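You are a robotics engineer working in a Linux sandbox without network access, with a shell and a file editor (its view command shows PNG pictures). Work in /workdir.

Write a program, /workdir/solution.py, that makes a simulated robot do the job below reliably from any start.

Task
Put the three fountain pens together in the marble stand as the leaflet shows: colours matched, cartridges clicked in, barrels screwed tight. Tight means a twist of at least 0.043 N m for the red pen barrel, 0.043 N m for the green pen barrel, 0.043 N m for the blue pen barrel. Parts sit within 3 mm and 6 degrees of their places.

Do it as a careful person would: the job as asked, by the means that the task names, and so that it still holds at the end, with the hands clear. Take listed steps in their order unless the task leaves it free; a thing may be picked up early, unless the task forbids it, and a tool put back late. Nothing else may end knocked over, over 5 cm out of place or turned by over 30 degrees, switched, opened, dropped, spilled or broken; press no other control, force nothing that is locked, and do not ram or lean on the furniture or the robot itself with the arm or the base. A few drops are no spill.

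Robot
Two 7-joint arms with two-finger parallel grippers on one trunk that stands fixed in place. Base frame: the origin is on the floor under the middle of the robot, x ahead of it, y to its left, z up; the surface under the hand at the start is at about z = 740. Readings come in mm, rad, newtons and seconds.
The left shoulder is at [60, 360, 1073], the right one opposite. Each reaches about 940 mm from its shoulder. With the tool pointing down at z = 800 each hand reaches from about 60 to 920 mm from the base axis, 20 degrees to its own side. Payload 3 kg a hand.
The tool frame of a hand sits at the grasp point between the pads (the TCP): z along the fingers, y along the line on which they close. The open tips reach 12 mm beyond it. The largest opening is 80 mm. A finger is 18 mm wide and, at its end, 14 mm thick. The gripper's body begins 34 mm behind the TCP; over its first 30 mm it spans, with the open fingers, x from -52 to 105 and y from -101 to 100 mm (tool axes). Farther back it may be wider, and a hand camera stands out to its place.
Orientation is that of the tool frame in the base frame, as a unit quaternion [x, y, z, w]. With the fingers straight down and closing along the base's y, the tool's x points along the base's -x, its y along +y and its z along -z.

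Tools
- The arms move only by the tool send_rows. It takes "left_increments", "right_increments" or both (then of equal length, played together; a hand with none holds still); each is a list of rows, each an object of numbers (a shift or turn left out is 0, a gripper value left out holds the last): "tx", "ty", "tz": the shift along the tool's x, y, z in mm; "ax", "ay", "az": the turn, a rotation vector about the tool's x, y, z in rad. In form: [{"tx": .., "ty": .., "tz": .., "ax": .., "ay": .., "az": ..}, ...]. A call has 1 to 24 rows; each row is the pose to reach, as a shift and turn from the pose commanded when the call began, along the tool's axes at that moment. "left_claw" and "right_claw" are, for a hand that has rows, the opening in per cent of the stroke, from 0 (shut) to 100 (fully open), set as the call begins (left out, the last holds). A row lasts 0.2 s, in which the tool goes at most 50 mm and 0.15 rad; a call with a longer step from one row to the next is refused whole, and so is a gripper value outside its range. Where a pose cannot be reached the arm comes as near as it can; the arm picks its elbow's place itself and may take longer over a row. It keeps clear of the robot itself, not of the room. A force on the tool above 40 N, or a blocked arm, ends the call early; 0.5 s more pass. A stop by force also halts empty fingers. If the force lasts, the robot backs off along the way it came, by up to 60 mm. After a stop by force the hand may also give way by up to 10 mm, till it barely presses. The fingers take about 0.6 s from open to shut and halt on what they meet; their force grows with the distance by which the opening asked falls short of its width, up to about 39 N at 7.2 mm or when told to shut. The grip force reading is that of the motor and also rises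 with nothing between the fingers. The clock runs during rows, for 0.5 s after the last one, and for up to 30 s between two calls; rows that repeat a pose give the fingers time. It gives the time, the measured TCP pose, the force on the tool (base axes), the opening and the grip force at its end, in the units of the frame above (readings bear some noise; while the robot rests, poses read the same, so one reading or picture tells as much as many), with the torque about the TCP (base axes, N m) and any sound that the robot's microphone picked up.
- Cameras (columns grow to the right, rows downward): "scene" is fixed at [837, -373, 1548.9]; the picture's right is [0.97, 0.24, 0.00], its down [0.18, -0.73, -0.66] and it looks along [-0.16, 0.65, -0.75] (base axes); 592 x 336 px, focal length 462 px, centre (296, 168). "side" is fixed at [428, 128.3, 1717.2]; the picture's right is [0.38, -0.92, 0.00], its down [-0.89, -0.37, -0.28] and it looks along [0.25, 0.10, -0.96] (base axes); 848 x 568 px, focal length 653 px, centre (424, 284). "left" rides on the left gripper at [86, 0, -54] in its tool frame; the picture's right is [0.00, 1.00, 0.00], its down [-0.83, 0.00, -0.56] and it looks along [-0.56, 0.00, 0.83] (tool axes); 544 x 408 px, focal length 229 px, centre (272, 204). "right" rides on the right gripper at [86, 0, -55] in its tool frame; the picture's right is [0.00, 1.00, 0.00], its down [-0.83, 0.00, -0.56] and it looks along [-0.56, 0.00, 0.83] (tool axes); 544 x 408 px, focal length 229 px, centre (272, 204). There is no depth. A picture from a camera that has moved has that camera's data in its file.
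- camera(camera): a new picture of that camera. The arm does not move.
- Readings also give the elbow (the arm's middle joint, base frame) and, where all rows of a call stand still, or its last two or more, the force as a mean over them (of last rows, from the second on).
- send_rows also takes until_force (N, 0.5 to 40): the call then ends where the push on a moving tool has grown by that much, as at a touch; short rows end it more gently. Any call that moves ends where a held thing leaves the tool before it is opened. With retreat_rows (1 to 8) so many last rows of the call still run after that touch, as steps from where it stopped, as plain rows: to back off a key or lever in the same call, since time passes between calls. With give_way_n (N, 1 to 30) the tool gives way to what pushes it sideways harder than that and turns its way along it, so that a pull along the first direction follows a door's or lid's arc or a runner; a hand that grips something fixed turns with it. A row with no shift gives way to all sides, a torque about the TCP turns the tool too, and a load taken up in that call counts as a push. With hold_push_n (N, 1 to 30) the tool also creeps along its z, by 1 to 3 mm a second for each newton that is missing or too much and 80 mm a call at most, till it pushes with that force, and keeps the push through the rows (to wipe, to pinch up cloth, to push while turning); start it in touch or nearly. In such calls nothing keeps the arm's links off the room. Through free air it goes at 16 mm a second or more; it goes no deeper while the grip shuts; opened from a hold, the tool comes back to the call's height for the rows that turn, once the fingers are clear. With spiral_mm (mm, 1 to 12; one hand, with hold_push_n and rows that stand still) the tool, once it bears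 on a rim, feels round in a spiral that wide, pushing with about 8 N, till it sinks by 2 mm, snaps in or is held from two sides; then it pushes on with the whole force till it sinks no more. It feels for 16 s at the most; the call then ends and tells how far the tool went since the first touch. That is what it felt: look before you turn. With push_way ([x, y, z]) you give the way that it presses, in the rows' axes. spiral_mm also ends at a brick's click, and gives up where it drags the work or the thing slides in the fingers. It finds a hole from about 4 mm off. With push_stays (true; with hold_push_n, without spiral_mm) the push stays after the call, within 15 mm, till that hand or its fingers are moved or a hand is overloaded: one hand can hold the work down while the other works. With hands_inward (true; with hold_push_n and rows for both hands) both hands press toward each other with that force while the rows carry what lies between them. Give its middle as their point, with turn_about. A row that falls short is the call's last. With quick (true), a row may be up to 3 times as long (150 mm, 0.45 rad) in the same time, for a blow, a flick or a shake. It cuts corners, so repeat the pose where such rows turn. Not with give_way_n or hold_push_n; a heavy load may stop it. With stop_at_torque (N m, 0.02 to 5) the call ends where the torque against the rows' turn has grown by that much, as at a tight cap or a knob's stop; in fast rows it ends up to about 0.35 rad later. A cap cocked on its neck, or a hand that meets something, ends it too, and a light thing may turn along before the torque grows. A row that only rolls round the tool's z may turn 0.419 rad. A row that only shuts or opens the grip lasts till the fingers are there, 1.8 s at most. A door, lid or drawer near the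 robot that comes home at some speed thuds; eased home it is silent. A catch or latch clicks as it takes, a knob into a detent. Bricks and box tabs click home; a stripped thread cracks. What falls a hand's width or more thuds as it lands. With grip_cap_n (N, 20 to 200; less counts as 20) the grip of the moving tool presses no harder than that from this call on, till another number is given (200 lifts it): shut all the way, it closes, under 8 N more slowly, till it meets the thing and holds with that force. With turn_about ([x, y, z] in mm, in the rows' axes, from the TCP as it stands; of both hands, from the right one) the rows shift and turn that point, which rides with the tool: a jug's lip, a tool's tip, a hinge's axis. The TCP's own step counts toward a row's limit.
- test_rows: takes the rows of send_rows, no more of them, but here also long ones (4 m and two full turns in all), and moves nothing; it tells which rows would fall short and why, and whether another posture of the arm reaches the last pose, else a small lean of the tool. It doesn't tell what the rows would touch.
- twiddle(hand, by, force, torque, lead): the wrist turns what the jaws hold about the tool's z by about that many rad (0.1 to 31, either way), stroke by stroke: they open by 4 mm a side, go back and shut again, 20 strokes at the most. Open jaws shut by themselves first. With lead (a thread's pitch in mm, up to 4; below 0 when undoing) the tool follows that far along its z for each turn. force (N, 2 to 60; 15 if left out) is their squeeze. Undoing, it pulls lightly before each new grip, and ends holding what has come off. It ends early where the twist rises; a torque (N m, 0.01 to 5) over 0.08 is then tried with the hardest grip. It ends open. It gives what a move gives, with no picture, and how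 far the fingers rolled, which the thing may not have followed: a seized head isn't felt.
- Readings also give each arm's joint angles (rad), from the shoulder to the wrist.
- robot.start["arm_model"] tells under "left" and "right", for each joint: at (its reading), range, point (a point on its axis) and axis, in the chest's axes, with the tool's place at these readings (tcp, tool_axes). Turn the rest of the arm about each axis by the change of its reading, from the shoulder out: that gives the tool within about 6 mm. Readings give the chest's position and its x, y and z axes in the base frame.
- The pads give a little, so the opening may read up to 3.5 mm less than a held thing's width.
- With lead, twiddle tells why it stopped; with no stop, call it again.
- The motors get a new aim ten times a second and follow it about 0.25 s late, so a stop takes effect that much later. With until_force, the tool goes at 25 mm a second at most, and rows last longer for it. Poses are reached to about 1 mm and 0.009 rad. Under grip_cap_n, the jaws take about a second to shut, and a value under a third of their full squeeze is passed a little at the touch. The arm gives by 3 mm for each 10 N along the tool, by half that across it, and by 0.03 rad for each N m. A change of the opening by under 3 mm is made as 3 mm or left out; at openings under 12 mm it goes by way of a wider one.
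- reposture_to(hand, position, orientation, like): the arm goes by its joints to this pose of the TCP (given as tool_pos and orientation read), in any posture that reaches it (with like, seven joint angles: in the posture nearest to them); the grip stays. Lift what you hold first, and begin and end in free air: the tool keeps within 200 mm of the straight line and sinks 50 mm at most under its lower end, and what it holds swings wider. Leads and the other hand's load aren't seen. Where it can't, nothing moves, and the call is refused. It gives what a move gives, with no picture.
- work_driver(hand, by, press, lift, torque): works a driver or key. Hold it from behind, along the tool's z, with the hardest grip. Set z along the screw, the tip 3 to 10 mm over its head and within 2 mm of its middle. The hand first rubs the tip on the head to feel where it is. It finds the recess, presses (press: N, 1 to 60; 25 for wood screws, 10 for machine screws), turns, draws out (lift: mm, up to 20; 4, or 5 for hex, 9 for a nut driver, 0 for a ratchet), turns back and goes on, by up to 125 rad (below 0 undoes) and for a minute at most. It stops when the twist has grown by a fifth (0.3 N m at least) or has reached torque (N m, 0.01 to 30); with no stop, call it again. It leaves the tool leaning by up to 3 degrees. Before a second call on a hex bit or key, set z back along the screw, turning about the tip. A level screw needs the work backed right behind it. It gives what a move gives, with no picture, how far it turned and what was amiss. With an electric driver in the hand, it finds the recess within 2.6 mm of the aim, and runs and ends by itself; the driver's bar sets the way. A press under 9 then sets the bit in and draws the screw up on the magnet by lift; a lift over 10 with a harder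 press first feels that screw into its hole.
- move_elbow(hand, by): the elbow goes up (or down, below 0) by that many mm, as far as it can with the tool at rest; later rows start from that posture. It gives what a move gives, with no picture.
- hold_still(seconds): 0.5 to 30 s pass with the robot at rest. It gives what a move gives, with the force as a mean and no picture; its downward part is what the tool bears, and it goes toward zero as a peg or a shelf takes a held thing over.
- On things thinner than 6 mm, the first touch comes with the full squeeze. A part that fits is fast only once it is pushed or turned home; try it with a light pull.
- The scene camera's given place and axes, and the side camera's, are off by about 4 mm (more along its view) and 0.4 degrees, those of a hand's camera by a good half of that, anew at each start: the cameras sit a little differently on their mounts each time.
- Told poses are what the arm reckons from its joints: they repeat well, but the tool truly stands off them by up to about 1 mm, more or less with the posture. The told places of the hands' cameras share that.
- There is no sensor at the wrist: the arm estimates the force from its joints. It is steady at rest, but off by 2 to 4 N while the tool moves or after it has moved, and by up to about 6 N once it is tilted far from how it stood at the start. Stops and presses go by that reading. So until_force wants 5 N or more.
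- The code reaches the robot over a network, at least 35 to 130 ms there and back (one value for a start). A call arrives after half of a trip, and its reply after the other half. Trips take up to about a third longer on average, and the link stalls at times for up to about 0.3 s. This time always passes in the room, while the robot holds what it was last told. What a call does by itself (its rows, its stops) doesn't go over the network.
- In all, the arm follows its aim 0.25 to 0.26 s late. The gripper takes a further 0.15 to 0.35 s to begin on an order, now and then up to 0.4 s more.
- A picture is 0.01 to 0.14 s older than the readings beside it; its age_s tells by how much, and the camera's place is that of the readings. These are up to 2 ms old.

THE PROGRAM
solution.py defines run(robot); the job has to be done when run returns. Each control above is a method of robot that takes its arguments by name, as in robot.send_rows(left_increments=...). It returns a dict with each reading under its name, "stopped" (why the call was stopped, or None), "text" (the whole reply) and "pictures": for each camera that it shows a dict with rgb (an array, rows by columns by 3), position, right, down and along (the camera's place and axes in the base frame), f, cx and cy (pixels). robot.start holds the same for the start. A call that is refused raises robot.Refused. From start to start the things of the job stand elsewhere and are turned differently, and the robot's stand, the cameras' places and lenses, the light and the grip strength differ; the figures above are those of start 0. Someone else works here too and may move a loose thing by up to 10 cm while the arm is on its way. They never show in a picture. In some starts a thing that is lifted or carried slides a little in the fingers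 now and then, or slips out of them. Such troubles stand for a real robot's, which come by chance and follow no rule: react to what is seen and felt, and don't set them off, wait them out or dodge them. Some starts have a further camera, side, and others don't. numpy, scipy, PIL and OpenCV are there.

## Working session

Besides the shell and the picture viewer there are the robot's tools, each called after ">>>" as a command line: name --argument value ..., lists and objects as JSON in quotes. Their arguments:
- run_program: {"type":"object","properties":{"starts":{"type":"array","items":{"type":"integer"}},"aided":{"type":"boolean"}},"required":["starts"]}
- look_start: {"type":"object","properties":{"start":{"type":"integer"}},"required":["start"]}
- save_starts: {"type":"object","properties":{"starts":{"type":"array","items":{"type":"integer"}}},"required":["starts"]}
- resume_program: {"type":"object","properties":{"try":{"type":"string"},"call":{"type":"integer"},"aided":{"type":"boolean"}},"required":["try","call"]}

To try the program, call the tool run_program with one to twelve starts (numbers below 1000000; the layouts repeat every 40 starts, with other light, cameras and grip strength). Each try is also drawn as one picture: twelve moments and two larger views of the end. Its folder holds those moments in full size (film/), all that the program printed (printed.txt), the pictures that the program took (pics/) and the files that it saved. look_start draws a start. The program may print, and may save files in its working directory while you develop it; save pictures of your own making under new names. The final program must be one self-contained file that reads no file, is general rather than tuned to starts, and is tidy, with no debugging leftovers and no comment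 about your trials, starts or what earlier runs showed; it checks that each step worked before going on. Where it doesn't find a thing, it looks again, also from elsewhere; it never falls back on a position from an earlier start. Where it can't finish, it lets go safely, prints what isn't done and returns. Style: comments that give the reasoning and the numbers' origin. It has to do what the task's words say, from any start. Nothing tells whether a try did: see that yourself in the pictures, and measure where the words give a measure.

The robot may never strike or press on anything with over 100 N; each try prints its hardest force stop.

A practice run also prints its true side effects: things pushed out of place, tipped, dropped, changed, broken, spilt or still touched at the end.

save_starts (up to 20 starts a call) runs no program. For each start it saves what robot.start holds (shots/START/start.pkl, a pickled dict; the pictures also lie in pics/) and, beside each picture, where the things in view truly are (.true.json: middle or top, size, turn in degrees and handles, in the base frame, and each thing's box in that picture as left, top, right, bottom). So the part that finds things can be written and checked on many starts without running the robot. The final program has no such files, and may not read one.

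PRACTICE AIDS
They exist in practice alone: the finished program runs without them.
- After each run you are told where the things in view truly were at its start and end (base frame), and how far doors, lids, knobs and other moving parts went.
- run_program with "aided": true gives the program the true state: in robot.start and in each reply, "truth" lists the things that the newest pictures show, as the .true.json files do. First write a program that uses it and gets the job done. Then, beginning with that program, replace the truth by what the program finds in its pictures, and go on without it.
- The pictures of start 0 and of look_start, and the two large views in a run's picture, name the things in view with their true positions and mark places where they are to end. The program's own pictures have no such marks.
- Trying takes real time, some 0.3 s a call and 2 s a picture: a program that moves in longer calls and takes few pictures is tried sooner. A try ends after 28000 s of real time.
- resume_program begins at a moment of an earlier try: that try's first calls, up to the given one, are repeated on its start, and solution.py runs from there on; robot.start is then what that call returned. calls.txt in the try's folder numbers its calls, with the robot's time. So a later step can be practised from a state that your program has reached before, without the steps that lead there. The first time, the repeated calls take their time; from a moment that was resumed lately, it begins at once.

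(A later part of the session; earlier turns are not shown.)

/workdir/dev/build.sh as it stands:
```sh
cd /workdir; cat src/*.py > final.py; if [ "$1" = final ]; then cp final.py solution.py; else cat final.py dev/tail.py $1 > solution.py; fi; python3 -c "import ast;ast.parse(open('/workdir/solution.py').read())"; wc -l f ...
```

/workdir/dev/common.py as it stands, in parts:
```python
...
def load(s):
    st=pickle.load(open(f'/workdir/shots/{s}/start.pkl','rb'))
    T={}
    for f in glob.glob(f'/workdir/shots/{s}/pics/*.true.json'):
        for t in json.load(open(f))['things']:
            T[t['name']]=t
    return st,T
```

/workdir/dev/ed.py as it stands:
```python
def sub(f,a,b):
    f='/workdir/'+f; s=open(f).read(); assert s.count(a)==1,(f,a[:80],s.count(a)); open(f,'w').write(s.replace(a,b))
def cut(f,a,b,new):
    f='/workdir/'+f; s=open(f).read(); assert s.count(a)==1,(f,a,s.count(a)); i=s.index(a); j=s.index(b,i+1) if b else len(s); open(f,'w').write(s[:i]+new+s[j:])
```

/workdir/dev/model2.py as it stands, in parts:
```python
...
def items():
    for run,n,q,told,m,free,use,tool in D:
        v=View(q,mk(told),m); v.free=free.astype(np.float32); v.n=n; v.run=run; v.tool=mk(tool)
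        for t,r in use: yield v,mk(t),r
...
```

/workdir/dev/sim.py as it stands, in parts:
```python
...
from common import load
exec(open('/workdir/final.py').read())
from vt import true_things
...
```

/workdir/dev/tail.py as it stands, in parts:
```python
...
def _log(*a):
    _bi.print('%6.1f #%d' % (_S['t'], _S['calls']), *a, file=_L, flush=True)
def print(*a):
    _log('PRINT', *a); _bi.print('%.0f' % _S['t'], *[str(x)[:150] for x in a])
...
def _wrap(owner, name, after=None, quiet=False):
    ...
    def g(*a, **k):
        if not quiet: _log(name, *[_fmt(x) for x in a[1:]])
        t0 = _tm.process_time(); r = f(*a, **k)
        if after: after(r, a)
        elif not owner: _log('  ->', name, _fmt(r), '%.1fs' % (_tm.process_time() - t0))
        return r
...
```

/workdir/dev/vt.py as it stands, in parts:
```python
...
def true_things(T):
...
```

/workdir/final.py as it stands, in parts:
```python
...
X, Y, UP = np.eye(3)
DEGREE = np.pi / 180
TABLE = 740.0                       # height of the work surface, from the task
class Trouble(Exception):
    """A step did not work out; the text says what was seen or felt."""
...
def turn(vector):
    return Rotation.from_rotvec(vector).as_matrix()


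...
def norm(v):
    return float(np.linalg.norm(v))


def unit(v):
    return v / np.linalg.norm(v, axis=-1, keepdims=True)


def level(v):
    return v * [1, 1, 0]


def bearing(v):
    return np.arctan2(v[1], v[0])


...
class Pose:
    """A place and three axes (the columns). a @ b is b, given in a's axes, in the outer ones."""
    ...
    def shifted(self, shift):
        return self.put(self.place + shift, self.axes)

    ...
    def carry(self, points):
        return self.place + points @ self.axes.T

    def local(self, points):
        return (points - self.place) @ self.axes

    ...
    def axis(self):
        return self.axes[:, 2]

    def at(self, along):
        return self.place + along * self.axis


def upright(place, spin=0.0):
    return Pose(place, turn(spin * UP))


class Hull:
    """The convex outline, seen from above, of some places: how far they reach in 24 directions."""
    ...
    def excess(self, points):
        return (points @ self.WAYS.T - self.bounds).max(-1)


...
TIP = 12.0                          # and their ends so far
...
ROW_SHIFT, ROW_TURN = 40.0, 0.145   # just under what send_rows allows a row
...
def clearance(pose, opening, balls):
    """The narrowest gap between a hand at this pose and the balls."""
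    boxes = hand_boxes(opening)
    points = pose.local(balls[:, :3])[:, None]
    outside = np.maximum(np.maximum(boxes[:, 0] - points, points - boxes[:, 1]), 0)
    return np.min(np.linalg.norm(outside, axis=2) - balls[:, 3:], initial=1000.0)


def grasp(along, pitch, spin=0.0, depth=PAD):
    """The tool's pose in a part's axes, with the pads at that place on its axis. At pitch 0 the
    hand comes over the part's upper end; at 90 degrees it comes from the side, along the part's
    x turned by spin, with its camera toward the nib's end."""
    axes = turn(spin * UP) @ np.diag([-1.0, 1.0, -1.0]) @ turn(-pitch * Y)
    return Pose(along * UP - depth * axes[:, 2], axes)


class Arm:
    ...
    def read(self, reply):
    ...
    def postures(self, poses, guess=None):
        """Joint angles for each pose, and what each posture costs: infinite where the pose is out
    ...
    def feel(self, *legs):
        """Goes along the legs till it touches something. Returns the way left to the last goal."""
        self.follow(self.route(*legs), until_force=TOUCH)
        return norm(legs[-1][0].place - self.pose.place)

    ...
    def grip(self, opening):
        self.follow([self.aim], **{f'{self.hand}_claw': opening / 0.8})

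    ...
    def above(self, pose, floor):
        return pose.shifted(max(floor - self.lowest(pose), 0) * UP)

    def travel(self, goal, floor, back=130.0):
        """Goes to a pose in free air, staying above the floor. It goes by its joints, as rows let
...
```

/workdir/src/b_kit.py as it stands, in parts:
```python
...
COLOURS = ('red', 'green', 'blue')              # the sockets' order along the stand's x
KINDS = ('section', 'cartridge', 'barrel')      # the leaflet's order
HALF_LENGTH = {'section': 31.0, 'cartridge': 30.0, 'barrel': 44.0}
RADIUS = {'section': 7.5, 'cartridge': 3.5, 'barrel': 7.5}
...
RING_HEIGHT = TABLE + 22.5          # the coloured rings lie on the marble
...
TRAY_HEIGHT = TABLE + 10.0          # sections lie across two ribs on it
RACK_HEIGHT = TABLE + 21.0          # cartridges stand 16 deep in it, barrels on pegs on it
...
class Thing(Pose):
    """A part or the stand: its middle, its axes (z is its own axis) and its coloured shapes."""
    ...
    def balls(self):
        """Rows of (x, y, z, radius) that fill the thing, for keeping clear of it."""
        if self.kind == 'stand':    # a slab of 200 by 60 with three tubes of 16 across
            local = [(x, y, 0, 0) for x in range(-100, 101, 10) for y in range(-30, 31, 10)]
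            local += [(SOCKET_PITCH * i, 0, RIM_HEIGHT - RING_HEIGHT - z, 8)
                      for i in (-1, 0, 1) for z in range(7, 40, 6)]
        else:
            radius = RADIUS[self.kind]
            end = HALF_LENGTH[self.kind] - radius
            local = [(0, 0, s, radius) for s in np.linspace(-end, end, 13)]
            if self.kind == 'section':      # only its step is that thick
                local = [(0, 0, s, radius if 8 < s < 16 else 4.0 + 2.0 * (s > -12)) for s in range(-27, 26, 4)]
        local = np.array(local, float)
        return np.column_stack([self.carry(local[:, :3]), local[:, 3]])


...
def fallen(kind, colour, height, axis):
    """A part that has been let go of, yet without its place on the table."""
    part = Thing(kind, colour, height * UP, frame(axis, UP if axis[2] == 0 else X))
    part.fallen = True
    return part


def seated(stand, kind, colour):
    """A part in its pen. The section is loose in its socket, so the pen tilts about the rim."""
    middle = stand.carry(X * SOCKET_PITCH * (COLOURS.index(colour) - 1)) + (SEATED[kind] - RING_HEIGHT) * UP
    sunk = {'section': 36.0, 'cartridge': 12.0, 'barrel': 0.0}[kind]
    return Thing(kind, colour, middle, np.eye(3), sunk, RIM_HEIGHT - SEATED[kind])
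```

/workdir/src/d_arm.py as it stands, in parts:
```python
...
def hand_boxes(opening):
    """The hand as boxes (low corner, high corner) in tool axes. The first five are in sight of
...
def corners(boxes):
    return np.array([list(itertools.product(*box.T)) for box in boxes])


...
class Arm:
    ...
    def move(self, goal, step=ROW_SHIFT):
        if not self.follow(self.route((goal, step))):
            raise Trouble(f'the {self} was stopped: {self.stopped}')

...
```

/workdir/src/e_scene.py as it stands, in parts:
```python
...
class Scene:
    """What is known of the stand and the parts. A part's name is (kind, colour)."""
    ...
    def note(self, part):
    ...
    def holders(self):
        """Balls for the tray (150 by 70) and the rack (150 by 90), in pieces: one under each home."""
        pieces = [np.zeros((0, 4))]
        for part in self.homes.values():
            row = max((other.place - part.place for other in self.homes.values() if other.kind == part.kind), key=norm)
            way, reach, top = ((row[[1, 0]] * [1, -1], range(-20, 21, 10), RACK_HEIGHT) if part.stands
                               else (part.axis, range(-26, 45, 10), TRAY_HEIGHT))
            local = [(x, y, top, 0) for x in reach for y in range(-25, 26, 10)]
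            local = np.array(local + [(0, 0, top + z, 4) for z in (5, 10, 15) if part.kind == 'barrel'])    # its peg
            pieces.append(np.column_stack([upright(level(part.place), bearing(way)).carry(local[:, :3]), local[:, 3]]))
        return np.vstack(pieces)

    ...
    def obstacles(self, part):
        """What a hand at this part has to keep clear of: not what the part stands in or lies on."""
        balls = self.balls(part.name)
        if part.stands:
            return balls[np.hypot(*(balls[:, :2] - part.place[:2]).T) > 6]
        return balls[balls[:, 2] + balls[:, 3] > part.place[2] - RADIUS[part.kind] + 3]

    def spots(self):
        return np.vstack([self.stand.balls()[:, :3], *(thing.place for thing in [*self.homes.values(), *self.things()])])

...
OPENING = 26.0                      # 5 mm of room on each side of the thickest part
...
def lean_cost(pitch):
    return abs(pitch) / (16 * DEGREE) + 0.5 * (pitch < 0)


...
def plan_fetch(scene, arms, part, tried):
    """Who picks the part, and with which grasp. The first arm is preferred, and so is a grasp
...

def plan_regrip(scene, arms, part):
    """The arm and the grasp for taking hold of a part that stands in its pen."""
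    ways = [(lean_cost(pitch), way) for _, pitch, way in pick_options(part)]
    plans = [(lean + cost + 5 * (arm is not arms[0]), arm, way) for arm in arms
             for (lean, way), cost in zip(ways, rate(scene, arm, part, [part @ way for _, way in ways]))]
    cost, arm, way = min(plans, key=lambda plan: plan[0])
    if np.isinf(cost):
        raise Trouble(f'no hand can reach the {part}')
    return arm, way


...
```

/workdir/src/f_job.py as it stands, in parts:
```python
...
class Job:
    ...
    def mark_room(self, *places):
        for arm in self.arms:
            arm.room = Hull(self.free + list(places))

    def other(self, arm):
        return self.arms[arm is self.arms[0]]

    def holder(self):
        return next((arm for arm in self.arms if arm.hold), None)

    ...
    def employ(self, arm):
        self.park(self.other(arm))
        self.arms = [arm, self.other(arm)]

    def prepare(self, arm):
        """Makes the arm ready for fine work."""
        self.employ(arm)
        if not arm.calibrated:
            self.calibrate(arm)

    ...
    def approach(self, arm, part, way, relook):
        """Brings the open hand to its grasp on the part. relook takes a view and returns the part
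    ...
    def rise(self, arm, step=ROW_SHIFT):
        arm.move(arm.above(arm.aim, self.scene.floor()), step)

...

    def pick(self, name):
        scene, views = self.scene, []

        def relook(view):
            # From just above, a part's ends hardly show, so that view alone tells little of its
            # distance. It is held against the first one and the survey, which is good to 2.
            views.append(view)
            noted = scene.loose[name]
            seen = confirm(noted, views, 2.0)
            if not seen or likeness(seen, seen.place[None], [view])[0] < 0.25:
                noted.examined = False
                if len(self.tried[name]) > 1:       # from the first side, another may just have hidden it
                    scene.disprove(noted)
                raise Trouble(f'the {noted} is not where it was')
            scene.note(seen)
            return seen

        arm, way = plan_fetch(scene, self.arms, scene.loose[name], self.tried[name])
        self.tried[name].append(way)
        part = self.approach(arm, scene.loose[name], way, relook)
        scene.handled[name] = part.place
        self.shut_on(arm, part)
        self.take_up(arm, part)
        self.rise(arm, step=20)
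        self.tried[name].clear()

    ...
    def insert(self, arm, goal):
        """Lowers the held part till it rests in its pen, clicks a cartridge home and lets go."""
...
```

```bash
cd /workdir && python3 - <<'EOF'
import sys; sys.path.insert(0,'dev')
from ed import *
sub('src/a_head.py','''    def local(self, points):
''','''    def carry_balls(self, balls):
        """The same for rows of (x, y, z, radius)."""
        balls = np.array(balls, float)
        return np.column_stack([self.carry(balls[:, :3]), balls[:, 3]])

    def local(self, points):
''')
sub('src/b_kit.py','''        local = np.array(local, float)
        return np.column_stack([self.carry(local[:, :3]), local[:, 3]])
''','''        return self.carry_balls(local)
''')
cut('src/e_scene.py',"            row = max((other.place","        return np.vstack(pieces)",'''            if part.stands:         # the others of its kind tell which way the rack runs
                way = max((kin.place - part.place for kin in self.homes.values() if kin.kind == part.kind), key=norm)
                local = [(x, y, RACK_HEIGHT, 0) for x in range(-25, 26, 10) for y in range(-20, 21, 10)]
            else:
                way = part.axis
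                local = [(x, y, TRAY_HEIGHT, 0) for x in range(-26, 45, 10) for y in range(-25, 26, 10)]
            peg = [(0, 0, RACK_HEIGHT + z, 4) for z in (5, 10, 15) if part.kind == 'barrel']
            pieces.append(upright(level(part.place), bearing(way)).carry_balls(local + peg))
''')
sub('src/e_scene.py','''        return balls[balls[:, 2] + balls[:, 3] > part.place[2] - RADIUS[part.kind] + 3]
''','''        balls = balls[balls[:, 2] + balls[:, 3] > part.place[2] - RADIUS[part.kind] + 3]
        # Of the slabs there are only the tops. Beside a fallen part, their sides matter too.
        return np.vstack([balls - [0, 0, depth, 0] for depth in ((0, 8, 16) if part.fallen else (0,))])
''')
sub('src/e_scene.py','''def plan_regrip(scene, arms, part):''','''def plan_shove(scene, arms, part):
    """A part that has rolled against something leaves no room for a finger on that side, but it can
    be pushed along by one end. Returns the arm, its shut hand's pose behind the part, and the shift."""
    balls, half, ways = scene.obstacles(part), HALF_LENGTH[part.kind], []

    def cramped(place):             # the open fingers reach 27 to each side
        return max(32 - np.hypot(*(balls[:, :2] - place[:2]).T).min(), 0)

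    for end, veer in itertools.product((1, -1), range(-12, 13, 4)):
        ahead = turn(veer * DEGREE * UP) @ unit(level(-end * part.axis))
        cost, length = min((cramped(part.place + s * ahead) + cramped(part.place + (s + half) * ahead) / 2 + s / 20, s)
                           for s in range(20, 161, 10))
        cost += abs(veer) / 8 + 3 * (end < 0)       # rather not by a nib or a neck
        passed = np.vstack([balls - [*(s * ahead), 0] for s in range(0, length + 1, 10)])
        passed = passed[np.linalg.norm(passed[:, :3] - part.at(end * half), axis=1) < 180]
        # The finger, 14 thick, comes down 5 behind the part, and its lower corner passes 1 over the ground.
        behind = upright(part.at(end * half) - 19 * ahead + (1 - RADIUS[part.kind]) * UP, bearing(ahead) + np.pi / 2)
        for spin, pitch, aside in itertools.product((0, np.pi), np.arange(-32, 33, 8) * DEGREE, range(-8, 9, 2)):
            pose = behind @ upright([aside, 0, 9 * abs(np.sin(pitch))], spin) @ grasp(0, pitch, depth=TIP)
            meets = clearance(pose.shifted(19 * ahead), 0.0, part.balls()) < -2
            gap = clearance(pose, 0.0, passed) if meets else 0
            if gap > 1.5:
                ways.append((cost + max(5 - gap, 0) + abs(aside) / 3 + lean_cost(abs(pitch)), pose, length * ahead))
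    plans = [(cost + reach + 5 * (arm is not arms[0]), arm, pose, shift) for arm in arms
             for cost, pose, shift in sorted(ways, key=lambda way: way[0])[:40]
             for reach in [arm.postures([pose, pose.shifted(shift)])[1].max()]]
    cost, *plan = min(plans, key=lambda plan: plan[0], default=[np.inf])
    if np.isinf(cost):
        raise Trouble(f'no hand can get at the {part}')
    return plan


def plan_regrip(scene, arms, part):''')
sub('src/f_job.py','''        arm, way = plan_fetch(scene, self.arms, scene.loose[name], self.tried[name])
        self.tried[name].append(way)
        part = self.approach(arm, scene.loose[name], way, relook)
''','''        part = scene.loose[name]
        try:
            arm, way = plan_fetch(scene, self.arms, part, self.tried[name])
        except Trouble:
            if part.stands or not part.fallen:
                raise
            return self.shove(part)
        self.tried[name].append(way)
        part = self.approach(arm, part, way, relook)
''')
sub('src/f_job.py','''    def pick(self, name):''','''    def shove(self, part):
        """Pushes a fallen part out of a tight place with the fingertips. Then it is sought afresh."""
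        arm, pose, shift = plan_shove(self.scene, self.arms, part)
        floor = self.scene.floor()
        self.prepare(arm)
        arm.grip(0)
        arm.travel(arm.above(pose, floor), floor)
        if arm.feel((pose.shifted(30 * UP), ROW_SHIFT), (pose, 3)) > 4:
            raise Trouble(f'something is in the way of the {arm} behind the {part}')
        arm.feel((pose.shifted(shift), 4))
        self.scene.handled[part.name] = self.scene.loose.pop(part.name).place + shift
        self.rise(arm)

    def pick(self, name):''')
EOF
sh dev/build.sh; cat > dev/mc2.py <<'EOF'
"""parts lying against the stand, tray or rack: is there a plan?"""
import sys,time
from common import load
exec(open('/workdir/final.py').read())
from vt import true_things
np.set_printoptions(suppress=True,precision=0,linewidth=250)
rng=np.random.default_rng(int(sys.argv[1])); tally=collections.Counter()
for s in map(int,sys.argv[2:]):
    st,T=load(s)
    class R: start=st; Refused=ValueError
    try: TT=[Thing(t.kind,t.colour,t.place,t.axes,t.sunk) for t in true_things(T)]
    except KeyError: continue
    TT[0].place[2]=RING_HEIGHT
    j=Job(R)
    for kind in KINDS:
        sc=Scene(); sc.stand=TT[0]; c=COLOURS[rng.integers(3)]
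        for t in TT[1:]: sc.note(t)
        j.mark_room(*sc.spots())
        for t in TT[1:]:
            if KINDS.index(t.kind)<KINDS.index(kind) or t.kind==kind and t.colour!=c and rng.random()<.5: sc.loose.pop(t.name); sc.seated.add(t.name)
        H=sc.homes; sec=[H['section',x] for x in COLOURS]; bar=[H['barrel',x].place for x in COLOURS]; car=[H['cartridge',x].place for x in COLOURS]
        slabs={'stand':(upright(level(sc.stand.place),bearing(sc.stand.axes[:,0])),100,30),
               'tray':(upright(level(np.mean([t.at(9) for t in sec],0)),bearing(sec[0].axis)+np.pi/2),75,35),
               'rack':(upright(level(np.mean(bar+car,0)),bearing(bar[0]-bar[1])),75,45)}
        mid=np.mean([v[0].place for v in slabs.values()],0)
        for _ in range(500):
            where=rng.choice(list(slabs)); P,a,b=slabs[where]; r=RADIUS[kind]+0.2; sg=rng.choice([-1,1])
            if rng.random()<a/(a+b): p,ax=P.carry(np.array([rng.uniform(-a,a),sg*(b+r),0])),P.axes[:,0]; out=sg*P.axes[:,1]; side='long'
            else: p,ax=P.carry(np.array([sg*(a+r),rng.uniform(-b,b),0])),P.axes[:,1]; out=sg*P.axes[:,0]; side='short'
            if out@(mid-P.place)<-20: continue
            part=fallen(kind,c,TABLE+RADIUS[kind],level(ax*rng.choice([-1,1]))).shifted(p)
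            if all((np.abs(Q.local(level(part.balls()[:,:3]))[:,:2])>[x+r-1,y+r-1]).any(1).all() for Q,x,y in slabs.values()): break
        sc.note(part); t0=time.time(); n=0
        while True:
          try:
            arm,way=plan_fetch(sc,j.arms,part,[]); g=part@way; r='pick %s skew %.0f lean %.0f along %.0f'%(arm.hand,np.degrees(np.arcsin(abs(way.axes[2,1]))),np.degrees(np.arccos(-g.axis[2])),way.place[2]); ok='ok%d'%n
            break
          except Trouble as e:
            try:
                if n==2: raise Trouble
                arm,pose,shift=plan_shove(sc,j.arms,part); n+=1
                print('      shove',arm.hand,'len %.0f lean %.0f'%(norm(shift),np.degrees(np.arccos(-pose.axis[2]))),part.local(pose.at(TIP)))
                part=part.shifted(shift); sc.note(part)
            except Trouble: r='FAIL'; ok='fail'; break
        tally[kind,ok]+=1
        print(s,kind,where,side,r,'%.0fs'%(time.time()-t0),flush=True)
print(sorted(tally.items()))
EOF
cd dev && (timeout 550 python3 mc2.py 1 0 1 2 3 4 5 6 7 8 > /tmp/a.txt 2>&1 & timeout 550 python3 mc2.py 2 10 11 12 15 16 17 23 35 38 > /tmp/b.txt 2>&1; wait); cat /tmp/a.txt /tmp/b.txt
```

```text
1744 final.py
      shove left len 160 lean 16 [-4.  4. 51.]
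0 section rack short pick left skew 0 lean 8 along 10 15s
0 cartridge stand long FAIL 12s
0 barrel tray long pick left skew 40 lean 8 along 4 1s
      shove left len 60 lean 0 [-6.  6. 50.]
1 section tray short pick left skew 0 lean 0 along 10 15s
1 cartridge rack long FAIL 7s
1 barrel rack short FAIL 13s
      shove left len 100 lean 16 [ -4.   6. -50.]
2 section rack long pick left skew 0 lean 0 along 10 11s
2 cartridge stand short FAIL 5s
      shove left len 140 lean 8 [-5. -6. 63.]
2 barrel rack long pick left skew 0 lean 0 along 5 11s
3 section rack long FAIL 11s
3 cartridge rack short FAIL 7s
      shove left len 80 lean 8 [ -5.  -8. -63.]
3 barrel tray long pick left skew 20 lean 8 along -16 13s
      shove left len 40 lean 16 [ -4.  -5. -51.]
4 section rack long pick left skew 0 lean 8 along 10 13s
4 cartridge rack long FAIL 8s
4 barrel stand long pick left skew 40 lean 8 along 24 2s
5 section stand long FAIL 15s
5 cartridge tray short FAIL 13s
      shove left len 140 lean 0 [ -6.   8. -63.]
5 barrel rack long pick left skew 0 lean 0 along 5 13s
      shove left len 90 lean 24 [-3. -4. 50.]
6 section rack short pick left skew 0 lean 8 along 9 10s
      shove left len 110 lean 0 [ -2.  -8. -49.]
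6 cartridge tray long pick left skew 0 lean 0 along -20 7s
6 barrel tray short pick left skew 40 lean 0 along 23 2s
7 section stand short FAIL 7s
7 cartridge rack long FAIL 7s
      shove right len 60 lean 16 [-4. -8. 63.]
7 barrel stand long pick right skew 20 lean 0 along -15 16s
8 section stand long FAIL 8s
8 cartridge stand long FAIL 9s
8 barrel stand long pick right skew 20 lean 11 along -16 2s
[(('barrel', 'fail'), 1), (('barrel', 'ok0'), 4), (('barrel', 'ok1'), 4), (('cartridge', 'fail'), 8), (('cartridge', 'ok1'), 1), (('section', 'fail'), 4), (('section', 'ok1'), 5)]
10 section stand long FAIL 10s
10 cartridge tray short pick left skew 40 lean 0 along 18 1s
10 barrel stand long FAIL 16s
11 section rack long FAIL 10s
      shove left len 80 lean 0 [ -2.   8. -49.]
11 cartridge tray long pick left skew 20 lean 8 along -21 6s
      shove left len 80 lean 8 [-5. -8. 63.]
11 barrel tray long pick left skew 20 lean 16 along 25 10s
      shove left len 80 lean 0 [ -6.   6. -50.]
12 section tray short pick left skew 0 lean 8 along 9 9s
12 cartridge rack long FAIL 10s
12 barrel stand long pick left skew 0 lean 32 along 27 2s
15 section rack short FAIL 8s
15 cartridge stand long pick left skew 0 lean 0 along 18 1s
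      shove left len 110 lean 0 [-6. -4. 64.]
15 barrel rack long pick left skew 0 lean 0 along -15 10s
      shove left len 80 lean 0 [ -6.   8. -50.]
16 section tray long pick left skew 0 lean 0 along 10 8s
      shove left len 90 lean 8 [-1.  8. 49.]
16 cartridge tray long pick left skew 40 lean 0 along 0 6s
16 barrel rack short FAIL 13s
17 section rack short FAIL 8s
17 cartridge tray long pick left skew 40 lean 0 along -20 1s
17 barrel stand long pick left skew 0 lean 8 along 23 1s
      shove left len 90 lean 32 [-2.  7. 51.]
23 section tray long pick right skew 0 lean 8 along 11 8s
23 cartridge rack long FAIL 8s
23 barrel rack long FAIL 11s
      shove right len 120 lean 24 [-3.  4. 50.]
      shove right len 20 lean 16 [-4. -0. 50.]
35 section rack long pick right skew 40 lean 0 along 10 17s
      shove left len 120 lean 8 [ -1.  -2. -50.]
35 cartridge rack long pick right skew 20 lean 0 along 18 8s
35 barrel rack long pick right skew 20 lean 8 along -16 1s
38 section rack long FAIL 9s
38 cartridge stand long FAIL 6s
      shove left len 90 lean 0 [ -6.   8. -63.]
38 barrel rack long pick left skew 0 lean 0 along 5 10s
[(('barrel', 'fail'), 3), (('barrel', 'ok0'), 3), (('barrel', 'ok1'), 3), (('cartridge', 'fail'), 3), (('cartridge', 'ok0'), 3), (('cartridge', 'ok1'), 3), (('section', 'fail'), 5), (('section', 'ok1'), 3), (('section', 'ok2'), 1)]
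```

```bash
cd /workdir/dev && cat > dbg_shove.py <<'EOF'
def diag(scene,part):
    balls, half = scene.obstacles(part), HALF_LENGTH[part.kind]; res=[]
    def cramped(place): return max(32 - np.hypot(*(balls[:, :2] - place[:2]).T).min(), 0)
    for end, veer in itertools.product((1, -1), (0,)):
        ahead = turn(veer * DEGREE * UP) @ unit(level(-end * part.axis))
        cost, length = min((cramped(part.place + s * ahead) + cramped(part.place + (s + half) * ahead) / 2 + s / 20, s) for s in range(20, 161, 10))
        behind = upright(part.at(end * half) - 19 * ahead + (1 - RADIUS[part.kind]) * UP, bearing(ahead) + np.pi / 2)
        best=[]
        for L in (0,length):
          passed = np.vstack([balls - [*(s * ahead), 0] for s in range(0, L + 1, 10)]); o=[]
          for spin, pitch, aside in itertools.product((0, np.pi), np.arange(-48, 49, 8) * DEGREE, range(-10, 11, 2)):
            pose = behind @ upright([aside, 0, 9 * abs(np.sin(pitch))], spin) @ grasp(0, pitch, depth=TIP)
            if clearance(pose.shifted(19 * ahead), 0.0, part.balls()) < -2:
                boxes=hand_boxes(0.); pts=pose.local(passed[:,:3])[:,None]
                g=np.linalg.norm(np.maximum(np.maximum(boxes[:,0]-pts,pts-boxes[:,1]),0),axis=2)-passed[:,3:]
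                i,b=np.unravel_index(g.argmin(),g.shape); o.append((round(g.min(),1),int(pitch/DEGREE),aside,int(b),int(passed[i,2]-TABLE)))
          best.append(max(o))
        print('      diag end',end,'len',length,'cost %.0f'%cost,[tuple(map(float,b)) for b in best])
EOF
sed -e "s/except Trouble: r='FAIL'/except Trouble: diag(sc,part); r='FAIL'/" -e "s#^from vt#exec(open('dbg_shove.py').read())\nfrom vt#" mc2.py > mc3.py; (timeout 550 python3 mc3.py 1 0 1 2 3 4 5 6 7 8 > /tmp/a.txt 2>&1 & timeout 550 python3 mc3.py 2 10 11 12 15 16 17 23 35 38 > /tmp/b.txt 2>&1; wait); cat /tmp/a.txt /tmp/b.txt | grep -E "diag|FAIL"
```

```text
      diag end 1 len 140 cost 7 [(-7.5, 48.0, 10.0, 4.0, 28.0), (-7.5, 48.0, 10.0, 4.0, 28.0)]
      diag end -1 len 120 cost 11 [(-7.5, 48.0, -2.0, 4.0, 28.0), (-7.5, 48.0, -2.0, 4.0, 28.0)]
0 cartridge stand long FAIL 17s
      diag end 1 len 90 cost 4 [(0.4, 16.0, 4.0, 6.0, 77.0), (0.0, 48.0, -2.0, 2.0, 13.0)]
      diag end -1 len 120 cost 28 [(0.0, 48.0, 10.0, 0.0, 21.0), (-5.2, 48.0, 10.0, 4.0, 55.0)]
1 cartridge rack long FAIL 11s
      diag end 1 len 50 cost 2 [(8.9, 8.0, 10.0, 0.0, 4.0), (-2.5, 16.0, 6.0, 6.0, 75.0)]
      diag end -1 len 110 cost 6 [(1.2, 0.0, -8.0, 5.0, 65.0), (-7.5, 48.0, 6.0, 4.0, 52.0)]
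1 barrel rack short FAIL 16s
      diag end 1 len 60 cost 26 [(13.6, 48.0, -2.0, 1.0, 22.0), (-7.5, 48.0, -2.0, 4.0, 40.0)]
      diag end -1 len 60 cost 3 [(-6.8, 0.0, 2.0, 5.0, 65.0), (-7.5, 48.0, 10.0, 4.0, 34.0)]
2 cartridge stand short FAIL 8s
      diag end 1 len 120 cost 6 [(-5.1, -40.0, 0.0, 7.0, 101.0), (-5.4, -40.0, 0.0, 7.0, 101.0)]
      diag end -1 len 90 cost 11 [(7.0, 24.0, -10.0, 6.0, 79.0), (-5.4, -40.0, 0.0, 7.0, 101.0)]
3 section rack long FAIL 17s
      diag end 1 len 80 cost 8 [(5.3, 8.0, 10.0, 0.0, 4.0), (0.0, 48.0, -2.0, 0.0, 12.0)]
      diag end -1 len 80 cost 4 [(0.0, 48.0, 10.0, 7.0, 9.0), (0.0, 48.0, 10.0, 7.0, 9.0)]
3 cartridge rack short FAIL 11s
      diag end 1 len 70 cost 30 [(2.5, 8.0, 10.0, 6.0, 61.0), (0.7, 16.0, 4.0, 2.0, 5.0)]
      diag end -1 len 140 cost 7 [(0.0, 48.0, 10.0, 2.0, 21.0), (0.0, 48.0, 10.0, 2.0, 21.0)]
4 cartridge rack long FAIL 12s
      diag end 1 len 160 cost 20 [(-1.4, -8.0, -10.0, 5.0, 101.0), (-1.4, -8.0, -10.0, 5.0, 101.0)]
      diag end -1 len 120 cost 6 [(9.1, 16.0, -10.0, 0.0, 6.0), (-4.3, 8.0, 4.0, 6.0, 67.0)]
5 section stand long FAIL 22s
      diag end 1 len 90 cost 4 [(-6.6, 24.0, 0.0, 5.0, 70.0), (-6.6, -24.0, 0.0, 5.0, 70.0)]
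      diag end -1 len 160 cost 8 [(5.1, -8.0, -10.0, 2.0, 2.0), (-8.0, 48.0, 10.0, 5.0, 55.0)]
5 cartridge tray short FAIL 18s
      diag end 1 len 60 cost 16 [(11.4, 32.0, -10.0, 2.0, 14.0), (10.8, 32.0, -10.0, 0.0, 14.0)]
      diag end -1 len 70 cost 4 [(12.8, 24.0, 10.0, 0.0, 6.0), (9.7, 24.0, 10.0, 0.0, 6.0)]
7 section stand short FAIL 11s
      diag end 1 len 90 cost 4 [(0.8, 8.0, 10.0, 6.0, 71.0), (-7.2, 24.0, 0.0, 6.0, 79.0)]
      diag end -1 len 130 cost 15 [(2.6, 8.0, -10.0, 6.0, 71.0), (-7.2, 24.0, 0.0, 6.0, 79.0)]
7 cartridge rack long FAIL 12s
      diag end 1 len 20 cost 37 [(-3.7, 0.0, 0.0, 6.0, 65.0), (-3.7, 0.0, 0.0, 6.0, 65.0)]
      diag end -1 len 40 cost 10 [(4.0, 0.0, 10.0, 6.0, 66.0), (-7.5, 48.0, 2.0, 5.0, 34.0)]
8 section stand long FAIL 10s
      diag end 1 len 90 cost 4 [(-0.1, 24.0, 4.0, 5.0, 93.0), (-0.1, 24.0, 4.0, 5.0, 93.0)]
      diag end -1 len 160 cost 28 [(5.2, 8.0, 10.0, 0.0, 6.0), (-6.3, -16.0, -4.0, 7.0, 70.0)]
8 cartridge stand long FAIL 12s
      diag end 1 len 160 cost 23 [(-7.5, 48.0, 4.0, 4.0, 34.0), (-7.5, 48.0, 4.0, 4.0, 34.0)]
      diag end -1 len 70 cost 31 [(3.2, 8.0, -4.0, 2.0, 6.0), (-7.5, 48.0, 10.0, 5.0, 34.0)]
10 section stand long FAIL 16s
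      diag end 1 len 160 cost 8 [(8.4, 24.0, -10.0, 5.0, 36.0), (-4.0, 48.0, 10.0, 5.0, 31.0)]
      diag end -1 len 160 cost 35 [(0.0, 24.0, 6.0, 2.0, 21.0), (0.0, 24.0, 6.0, 2.0, 21.0)]
10 barrel stand long FAIL 24s
      diag end 1 len 160 cost 9 [(18.8, 32.0, -10.0, 2.0, 13.0), (2.5, 24.0, -6.0, 6.0, 79.0)]
      diag end -1 len 60 cost 3 [(6.5, 24.0, 10.0, 6.0, 79.0), (6.5, 24.0, 10.0, 6.0, 79.0)]
11 section rack long FAIL 16s
      diag end 1 len 100 cost 5 [(-7.5, 48.0, 10.0, 4.0, 40.0), (-7.5, 48.0, 10.0, 4.0, 40.0)]
      diag end -1 len 120 cost 10 [(0.0, 48.0, 10.0, 0.0, 20.0), (-7.5, 48.0, -2.0, 1.0, 28.0)]
12 cartridge rack long FAIL 13s
      diag end 1 len 60 cost 3 [(10.8, 32.0, -10.0, 0.0, 13.0), (1.9, 16.0, -10.0, 6.0, 75.0)]
      diag end -1 len 100 cost 5 [(15.4, -16.0, 10.0, 3.0, 21.0), (-1.3, -40.0, 2.0, 6.0, 47.0)]
15 section rack short FAIL 12s
      diag end 1 len 160 cost 12 [(10.7, 32.0, 10.0, 0.0, 12.0), (-7.5, 48.0, 10.0, 4.0, 34.0)]
      diag end -1 len 90 cost 4 [(-7.5, 48.0, 6.0, 4.0, 52.0), (-7.5, 48.0, 6.0, 4.0, 52.0)]
16 barrel rack short FAIL 22s
      diag end 1 len 70 cost 4 [(-7.5, 48.0, 10.0, 4.0, 28.0), (-7.5, 48.0, 10.0, 4.0, 28.0)]
      diag end -1 len 70 cost 29 [(9.6, 8.0, -10.0, 2.0, 5.0), (-7.5, 48.0, 2.0, 8.0, 65.0)]
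17 section rack short FAIL 13s
      diag end 1 len 100 cost 5 [(0.0, 32.0, -2.0, 7.0, 22.0), (-5.0, -48.0, -10.0, 8.0, 82.0)]
      diag end -1 len 120 cost 10 [(0.0, 48.0, 10.0, 7.0, 22.0), (-5.0, -48.0, 10.0, 8.0, 82.0)]
23 cartridge rack long FAIL 13s
      diag end 1 len 90 cost 4 [(0.0, 32.0, 0.0, 7.0, 22.0), (-3.5, -40.0, 8.0, 8.0, 92.0)]
      diag end -1 len 130 cost 15 [(10.0, -24.0, -10.0, 0.0, 5.0), (-3.5, -40.0, -4.0, 8.0, 132.0)]
23 barrel rack long FAIL 16s
      diag end 1 len 50 cost 2 [(10.0, 32.0, 10.0, 2.0, 13.0), (10.0, 32.0, 10.0, 2.0, 13.0)]
      diag end -1 len 160 cost 12 [(20.2, 24.0, -10.0, 3.0, 21.0), (6.4, 24.0, -10.0, 6.0, 79.0)]
38 section rack long FAIL 16s
      diag end 1 len 160 cost 37 [(5.2, 8.0, 10.0, 0.0, 6.0), (0.0, 48.0, -2.0, 7.0, 10.0)]
      diag end -1 len 70 cost 4 [(0.0, 48.0, 10.0, 2.0, 22.0), (0.0, 48.0, 10.0, 2.0, 22.0)]
38 cartridge stand long FAIL 11s
```

```bash
cd /workdir && python3 - <<'EOF'
import sys; sys.path.insert(0,'dev')
from ed import *
cut('src/e_scene.py','def plan_shove(','def plan_regrip(','''def plan_shove(scene, arms, part, seed):
    """A part that has rolled against something leaves no room for a finger on that side, but it can
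    be pushed along by one end. Returns the arm, its shut hand's pose behind the part, and the shift.
    Few of the hand's turns and leans fit between the things, so many are drawn by lot."""
    balls, body, half, ways = scene.obstacles(part), part.balls(), HALF_LENGTH[part.kind], []
    fingertips = corners(hand_boxes(0.0)[[0, 2]]).reshape(-1, 3)

    def cramped(place):             # the open fingers reach 27 to each side
        return max(32 - np.hypot(*(balls[:, :2] - place[:2]).T).min(), 0)

    for side, veer, spin, aside, *lean in np.random.default_rng(seed).uniform(-1, 1, (10000, 6)):
        end, lean = part.at(np.sign(side) * half), 35 * DEGREE * np.array([*lean, 0])
        ahead = turn(10 * DEGREE * veer * UP) @ unit(level(part.place - end))
        pose = Pose(end, turn(lean) @ turn(np.pi * spin * UP)) @ grasp(0, 0, depth=TIP)
        tips = pose.carry(fingertips) - end     # they go 4 behind the part and 1 over the ground
        pose = pose.shifted(14 * aside * np.cross(UP, ahead) - (4 + (tips @ ahead).max()) * ahead
                            + (1 - RADIUS[part.kind] - tips[:, 2].min()) * UP)
        if clearance(pose, 0.0, body) < 3 or clearance(pose.shifted(18 * ahead), 0.0, body) > -2.5:
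            continue
        gap, shifts = 5.0, []
        for length in range(0, 161, 10):
            gap = min(gap, clearance(pose.shifted(length * ahead), 0.0, balls))
            if gap < 1.5:
                break
            if length >= 30:
                after = part.place + (length - 10) * ahead
                shifts.append((cramped(after) + cramped(after + half * ahead) / 2 + length / 20 - gap, length))
        if shifts:
            cost, length = min(shifts)
            ways.append((cost + lean_cost(norm(lean)) + 3 * (side < 0), pose, length * ahead))  # rather not by the nib
    plans = []
    for arm in arms if ways else ():
        reach = arm.postures([pose.shifted(share * shift) for _, pose, shift in ways for share in (0, 1)])[1]
        plans += [(cost + more + 5 * (arm is not arms[0]), arm, pose, shift)
                  for (cost, pose, shift), more in zip(ways, reach.reshape(-1, 2).max(1))]
    cost, *plan = min(plans, key=lambda plan: plan[0], default=[np.inf])
    if np.isinf(cost):
        raise Trouble(f'no hand can get at the {part}')
    return plan


''')
sub('src/f_job.py',"plan_shove(self.scene, self.arms, part)","plan_shove(self.scene, self.arms, part, self.steps[part.name])")
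EOF
sh dev/build.sh; cd dev; sed -i 's/plan_shove(sc,j.arms,part)/plan_shove(sc,j.arms,part,n)/; s/if n==2: raise/if n==3: raise/; s/part=part.shifted(shift)/part=part.shifted(shift-10*unit(shift))/' mc2.py;  (timeout 570 python3 mc2.py 1 0 1 2 3 4 5 6 7 8 > /tmp/a.txt 2>&1 & timeout 570 python3 mc2.py 2 10 11 12 15 16 17 23 35 38 > /tmp/b.txt 2>&1; wait); cat /tmp/a.txt /tmp/b.txt
```

```text
1753 final.py
      shove left len 30 lean 13 [-4. 10. 55.]
      shove left len 30 lean 22 [-2.  4. 53.]
      shove left len 30 lean 17 [-4.  3. 50.]
0 section rack short FAIL 19s
0 cartridge stand long FAIL 3s
0 barrel tray long pick left skew 40 lean 8 along 4 1s
      shove left len 70 lean 7 [-5.  6. 53.]
1 section tray short pick left skew 0 lean 0 along 10 11s
1 cartridge rack long FAIL 4s
      shove left len 60 lean 27 [-1. 11. 61.]
      shove left len 30 lean 11 [ -3. -10. -64.]
      shove left len 30 lean 22 [-1. 11. 63.]
1 barrel rack short FAIL 30s
      shove left len 120 lean 25 [-2.  8. 54.]
2 section rack long pick left skew 20 lean 0 along 10 8s
2 cartridge stand short FAIL 4s
      shove left len 140 lean 3 [-6. -7. 64.]
2 barrel rack long pick left skew 0 lean 0 along 5 13s
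      shove left len 30 lean 26 [ -1.   5. -56.]
      shove left len 50 lean 25 [ -2.   0. -50.]
      shove left len 60 lean 25 [ 0. -3. 50.]
3 section rack long FAIL 19s
3 cartridge rack short FAIL 4s
      shove left len 90 lean 11 [ -3.  -8. -66.]
3 barrel tray long pick left skew 20 lean 0 along -15 11s
      shove left len 160 lean 28 [ 1. -2. 57.]
4 section rack long pick left skew 20 lean 0 along 10 7s
4 cartridge rack long FAIL 4s
4 barrel stand long pick left skew 40 lean 8 along 24 2s
      shove left len 30 lean 20 [ -2.   7. -51.]
      shove left len 40 lean 16 [ -2.   7. -49.]
      shove left len 30 lean 12 [ -3.   6. -51.]
5 section stand long FAIL 18s
      shove left len 40 lean 25 [  2.  14. -49.]
5 cartridge tray short FAIL 7s
      shove left len 140 lean 8 [ -4.  12. -62.]
5 barrel rack long pick left skew 0 lean 0 along 5 15s
      shove left len 100 lean 21 [-1. -7. 53.]
6 section rack short pick left skew 0 lean 8 along 9 8s
      shove left len 120 lean 10 [ -0. -13.  51.]
6 cartridge tray long pick left skew 20 lean 8 along 19 5s
6 barrel tray short pick left skew 40 lean 0 along 23 2s
7 section stand short FAIL 8s
7 cartridge rack long FAIL 3s
      shove right len 70 lean 16 [-4. -9. 64.]
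7 barrel stand long pick right skew 20 lean 8 along -16 8s
8 section stand long FAIL 5s
8 cartridge stand long FAIL 3s
8 barrel stand long pick right skew 20 lean 11 along -16 1s
[(('barrel', 'fail'), 1), (('barrel', 'ok0'), 4), (('barrel', 'ok1'), 4), (('cartridge', 'fail'), 8), (('cartridge', 'ok1'), 1), (('section', 'fail'), 5), (('section', 'ok1'), 4)]
      shove left len 30 lean 5 [ -5.  10. -49.]
10 section stand long FAIL 12s
10 cartridge tray short pick left skew 40 lean 0 along 18 1s
      shove left len 50 lean 27 [-1. -6. 62.]
10 barrel stand long pick right skew 40 lean 16 along 22 8s
      shove right len 30 lean 31 [  2. -11.  49.]
11 section rack long FAIL 13s
      shove left len 90 lean 10 [ -0.  13. -48.]
11 cartridge tray long pick left skew 20 lean 8 along -21 5s
      shove left len 90 lean 15 [ -3. -12.  62.]
11 barrel tray long pick left skew 20 lean 16 along 25 21s
      shove left len 80 lean 23 [ -1.   4. -50.]
12 section tray short pick left skew 0 lean 8 along 9 10s
12 cartridge rack long FAIL 4s
12 barrel stand long pick left skew 0 lean 32 along 27 2s
      shove left len 60 lean 24 [  0. -13.  55.]
15 section rack short pick left skew 0 lean 0 along 10 7s
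15 cartridge stand long pick left skew 0 lean 0 along 18 1s
      shove left len 130 lean 16 [ -2. -11.  61.]
15 barrel rack long pick left skew 0 lean 0 along 5 12s
      shove left len 90 lean 2 [ -6.  10. -51.]
16 section tray long pick left skew 0 lean 0 along 10 14s
      shove left len 100 lean 9 [ 0.  9. 53.]
16 cartridge tray long pick left skew 40 lean 0 along 0 5s
      shove left len 60 lean 13 [-3.  9. 64.]
16 barrel rack short pick left skew 20 lean 0 along 5 10s
17 section rack short FAIL 6s
17 cartridge tray long pick left skew 40 lean 0 along -20 1s
17 barrel stand long pick left skew 0 lean 8 along 23 1s
      shove left len 100 lean 18 [-3. 10. 51.]
23 section tray long pick right skew 0 lean 32 along 14 9s
23 cartridge rack long FAIL 4s
      shove right len 60 lean 4 [ -6.   5. -64.]
      shove right len 90 lean 19 [-1.  6. 63.]
23 barrel rack long pick right skew 0 lean 8 along 5 16s
      shove right len 60 lean 25 [ -1.  -6. -56.]
35 section rack long pick right skew 0 lean 0 along 10 8s
      shove left len 30 lean 11 [ -1. -12. -47.]
35 cartridge rack long FAIL 7s
35 barrel rack long pick right skew 20 lean 8 along -16 1s
      shove left len 30 lean 14 [ -3.   3. -51.]
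      shove right len 30 lean 22 [ -3.   8. -50.]
38 section rack long FAIL 19s
38 cartridge stand long FAIL 4s
      shove left len 90 lean 10 [ -4.  10. -65.]
38 barrel rack long pick left skew 0 lean 0 along 5 12s
[(('barrel', 'ok0'), 3), (('barrel', 'ok1'), 5), (('barrel', 'ok2'), 1), (('cartridge', 'fail'), 4), (('cartridge', 'ok0'), 3), (('cartridge', 'ok1'), 2), (('section', 'fail'), 4), (('section', 'ok1'), 5)]
```

```bash
cd /workdir/dev; sed "s/exec(open('\/workdir\/final.py').read())/exec(open('\/workdir\/final.py').read().replace('(10000, 6)','(60000, 6)'))/; s/        sc.note(part); t0=time.time(); n=0/        sc.note(part); t0=time.time(); n=0\n        if kind!='section': continue/; s/print(s,kind,where,side,r/print(s,kind,where,side,part.place,r/" mc2.py > mc3.py;  (timeout 570 python3 mc3.py 1 0 1 2 3 4 5 6 7 8 > /tmp/a.txt 2>&1 & timeout 570 python3 mc3.py 2 10 11 12 15 16 17 23 35 38 > /tmp/b.txt 2>&1; wait); cat /tmp/a.txt /tmp/b.txt
```

```text
      shove left len 30 lean 13 [-4. 10. 55.]
      shove left len 40 lean 17 [-4.  8. 51.]
      shove left len 30 lean 14 [-4.  9. 50.]
0 section rack short [760. 189. 748.] FAIL 90s
      shove left len 70 lean 5 [-5.  9. 51.]
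1 section tray short [562. 137. 748.] pick left skew 0 lean 0 along 10 55s
      shove left len 120 lean 20 [-1.  8. 57.]
2 section rack long [599. 154. 748.] pick left skew 20 lean 0 along 10 32s
      shove left len 50 lean 25 [ -3.   7. -50.]
      shove left len 40 lean 21 [-1.  4. 50.]
      shove left len 50 lean 24 [ -2.  -0. -50.]
3 section rack long [688. 225. 748.] pick left skew 40 lean 8 along 9 90s
      shove left len 160 lean 19 [-1. -8. 53.]
4 section rack long [627. 169. 748.] pick left skew 20 lean 0 along 10 34s
      shove left len 30 lean 18 [ -2.   5. -50.]
      shove left len 50 lean 17 [ -2.   4. -50.]
      shove left len 30 lean 14 [ -3.  11. -51.]
5 section stand long [705.  88. 748.] FAIL 87s
      shove left len 100 lean 19 [ -3. -13.  53.]
6 section rack short [503. 125. 748.] pick left skew 0 lean 8 along 9 35s
7 section stand short [ 909. -124.  748.] FAIL 43s
      shove left len 30 lean 40 [ 4. -7. 51.]
8 section stand long [689.  68. 748.] FAIL 59s
[(('section', 'fail'), 4), (('section', 'ok1'), 4), (('section', 'ok3'), 1)]
      shove left len 30 lean 9 [ -4.   8. -52.]
      shove left len 30 lean 18 [ -1.   7. -48.]
      shove left len 30 lean 19 [ -1.   4. -51.]
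10 section stand long [687.  81. 748.] FAIL 85s
      shove right len 30 lean 17 [-2. -5. 51.]
11 section rack long [762.  -3. 748.] FAIL 69s
      shove left len 80 lean 28 [  1.   9. -51.]
12 section tray short [825. 346. 748.] pick left skew 0 lean 8 along 9 52s
      shove left len 60 lean 24 [  0. -13.  55.]
15 section rack short [709. 208. 748.] pick left skew 0 lean 0 along 10 34s
      shove left len 140 lean 2 [-6. 10. 53.]
16 section tray long [576. 394. 748.] pick left skew 0 lean 0 along 10 69s
17 section rack short [742.  61. 748.] FAIL 29s
      shove left len 100 lean 21 [-2. 11. 54.]
23 section tray long [734. -13. 748.] pick right skew 0 lean 8 along 11 45s
      shove right len 60 lean 24 [ -3. -13. -49.]
35 section rack long [ 528. -395.  748.] pick right skew 0 lean 0 along 10 42s
      shove left len 30 lean 14 [ -3.   3. -51.]
      shove right len 30 lean 15 [ -4.   7. -50.]
      shove right len 100 lean 37 [ 4. 10. 59.]
38 section rack long [687. -69. 748.] pick left skew 0 lean 0 along 10 103s
[(('section', 'fail'), 3), (('section', 'ok1'), 5), (('section', 'ok3'), 1)]
```

```bash
cd /workdir && cat > dev/wall.py <<'EOF'

# put a part down beside a slab and push it against it, to practise the shove
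_W = dict(plan=None, done=set())
_carry = Job.carry_on
def _wcarry(self, holder):
    if _W['plan'] is None:
        _W['rng'] = rng = np.random.default_rng(int(abs(self.robot.start['left_tool_pos'][0] * 1000 + self.robot.start['pictures']['left']['f'] * 1e4)))
        _W['plan'] = [('section', c) for c in rng.permutation(COLOURS)[:2]]
    sc, hold, rng, floor = self.scene, holder.hold, _W['rng'], self.scene.floor()
    if hold.name not in _W['plan'] or hold.name in _W['done'] or abs((holder.pose @ hold).axis[2]) > 0.2:
        return _carry(self, holder)
    _W['done'].add(hold.name)
    H = sc.homes; sec = [H['section', x] for x in COLOURS]; bar = [H['barrel', x].place for x in COLOURS]; car = [H['cartridge', x].place for x in COLOURS]
    slabs = {'stand': (upright(level(sc.stand.place), bearing(sc.stand.axes[:, 0])), 100, 30),
             'tray': (upright(level(np.mean([t.at(9) for t in sec], 0)), bearing(sec[0].axis) + np.pi / 2), 75, 35),
             'rack': (upright(level(np.mean(bar + car, 0)), bearing(bar[0] - bar[1])), 75, 45)}
    balls = sc.balls(hold.name); balls = np.vstack([balls - [0, 0, d, 0] for d in (0, 8, 16)]); kit = Hull(sc.spots())
    for _ in range(3000):
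        where = rng.choice(['stand', 'stand', 'rack', 'tray']); P, a, b = slabs[where]; sg = rng.choice([-1, 1])
        if rng.random() < a / (a + b): p, out = P.carry(np.array([rng.uniform(-a + 20, a - 20), sg * b, 0])), sg * P.axes[:, 1]
        else: p, out = P.carry(np.array([sg * a, rng.uniform(-10, 10), 0])), sg * P.axes[:, 0]
        if kit.excess(p + 30 * out) > 45 or out @ unit(level(p)) > 0.7: continue
        spin = bearing(out) + rng.choice([-1, 1]) * np.pi / 2
        lay = upright(p + 42 * out + (TABLE + 12.5) * UP, spin) @ grasp(0, 0)
        lean = turn(20 * DEGREE * np.cross(UP, out))
        push = Pose(p + 72 * out + (TABLE + 4.5) * UP, lean @ turn((bearing(out) + np.pi * rng.integers(2)) * UP)) @ grasp(0, 0, depth=TIP)
        end = push.shifted(-49.5 * out)
        if min(clearance(lay, OPENING, balls), clearance(push, 0, balls), clearance(end, 0, balls)) > 3 and holder.postures([lay, push, end])[1].max() < 5: break
    else:
        _bi.print('no place'); return _carry(self, holder)
    _bi.print('wall', hold.name, where, p); _log('FAULT wall', where, p)
    self.employ(holder)
    holder.travel(holder.above(lay, floor), floor); holder.feel((lay.shifted(15 * UP), 30), (lay.shifted(-3 * UP), 2))
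    holder.hold = None; holder.grip(OPENING); self.rise(holder, 10); holder.grip(0)
    holder.travel(holder.above(push, floor), floor); holder.feel((push.shifted(20 * UP), 30), (push, 4)); holder.feel((end, 2))
    holder.move(holder.aim.shifted(10 * out), 5); self.rise(holder)
    raise Trouble('FAULT: put against the ' + where)
Job.carry_on = _wcarry
_wrap(Job, 'shove'); _wrap(None, 'plan_shove', quiet=True)
EOF
sh dev/build.sh dev/wall.py
```

```text
1753 final.py
```

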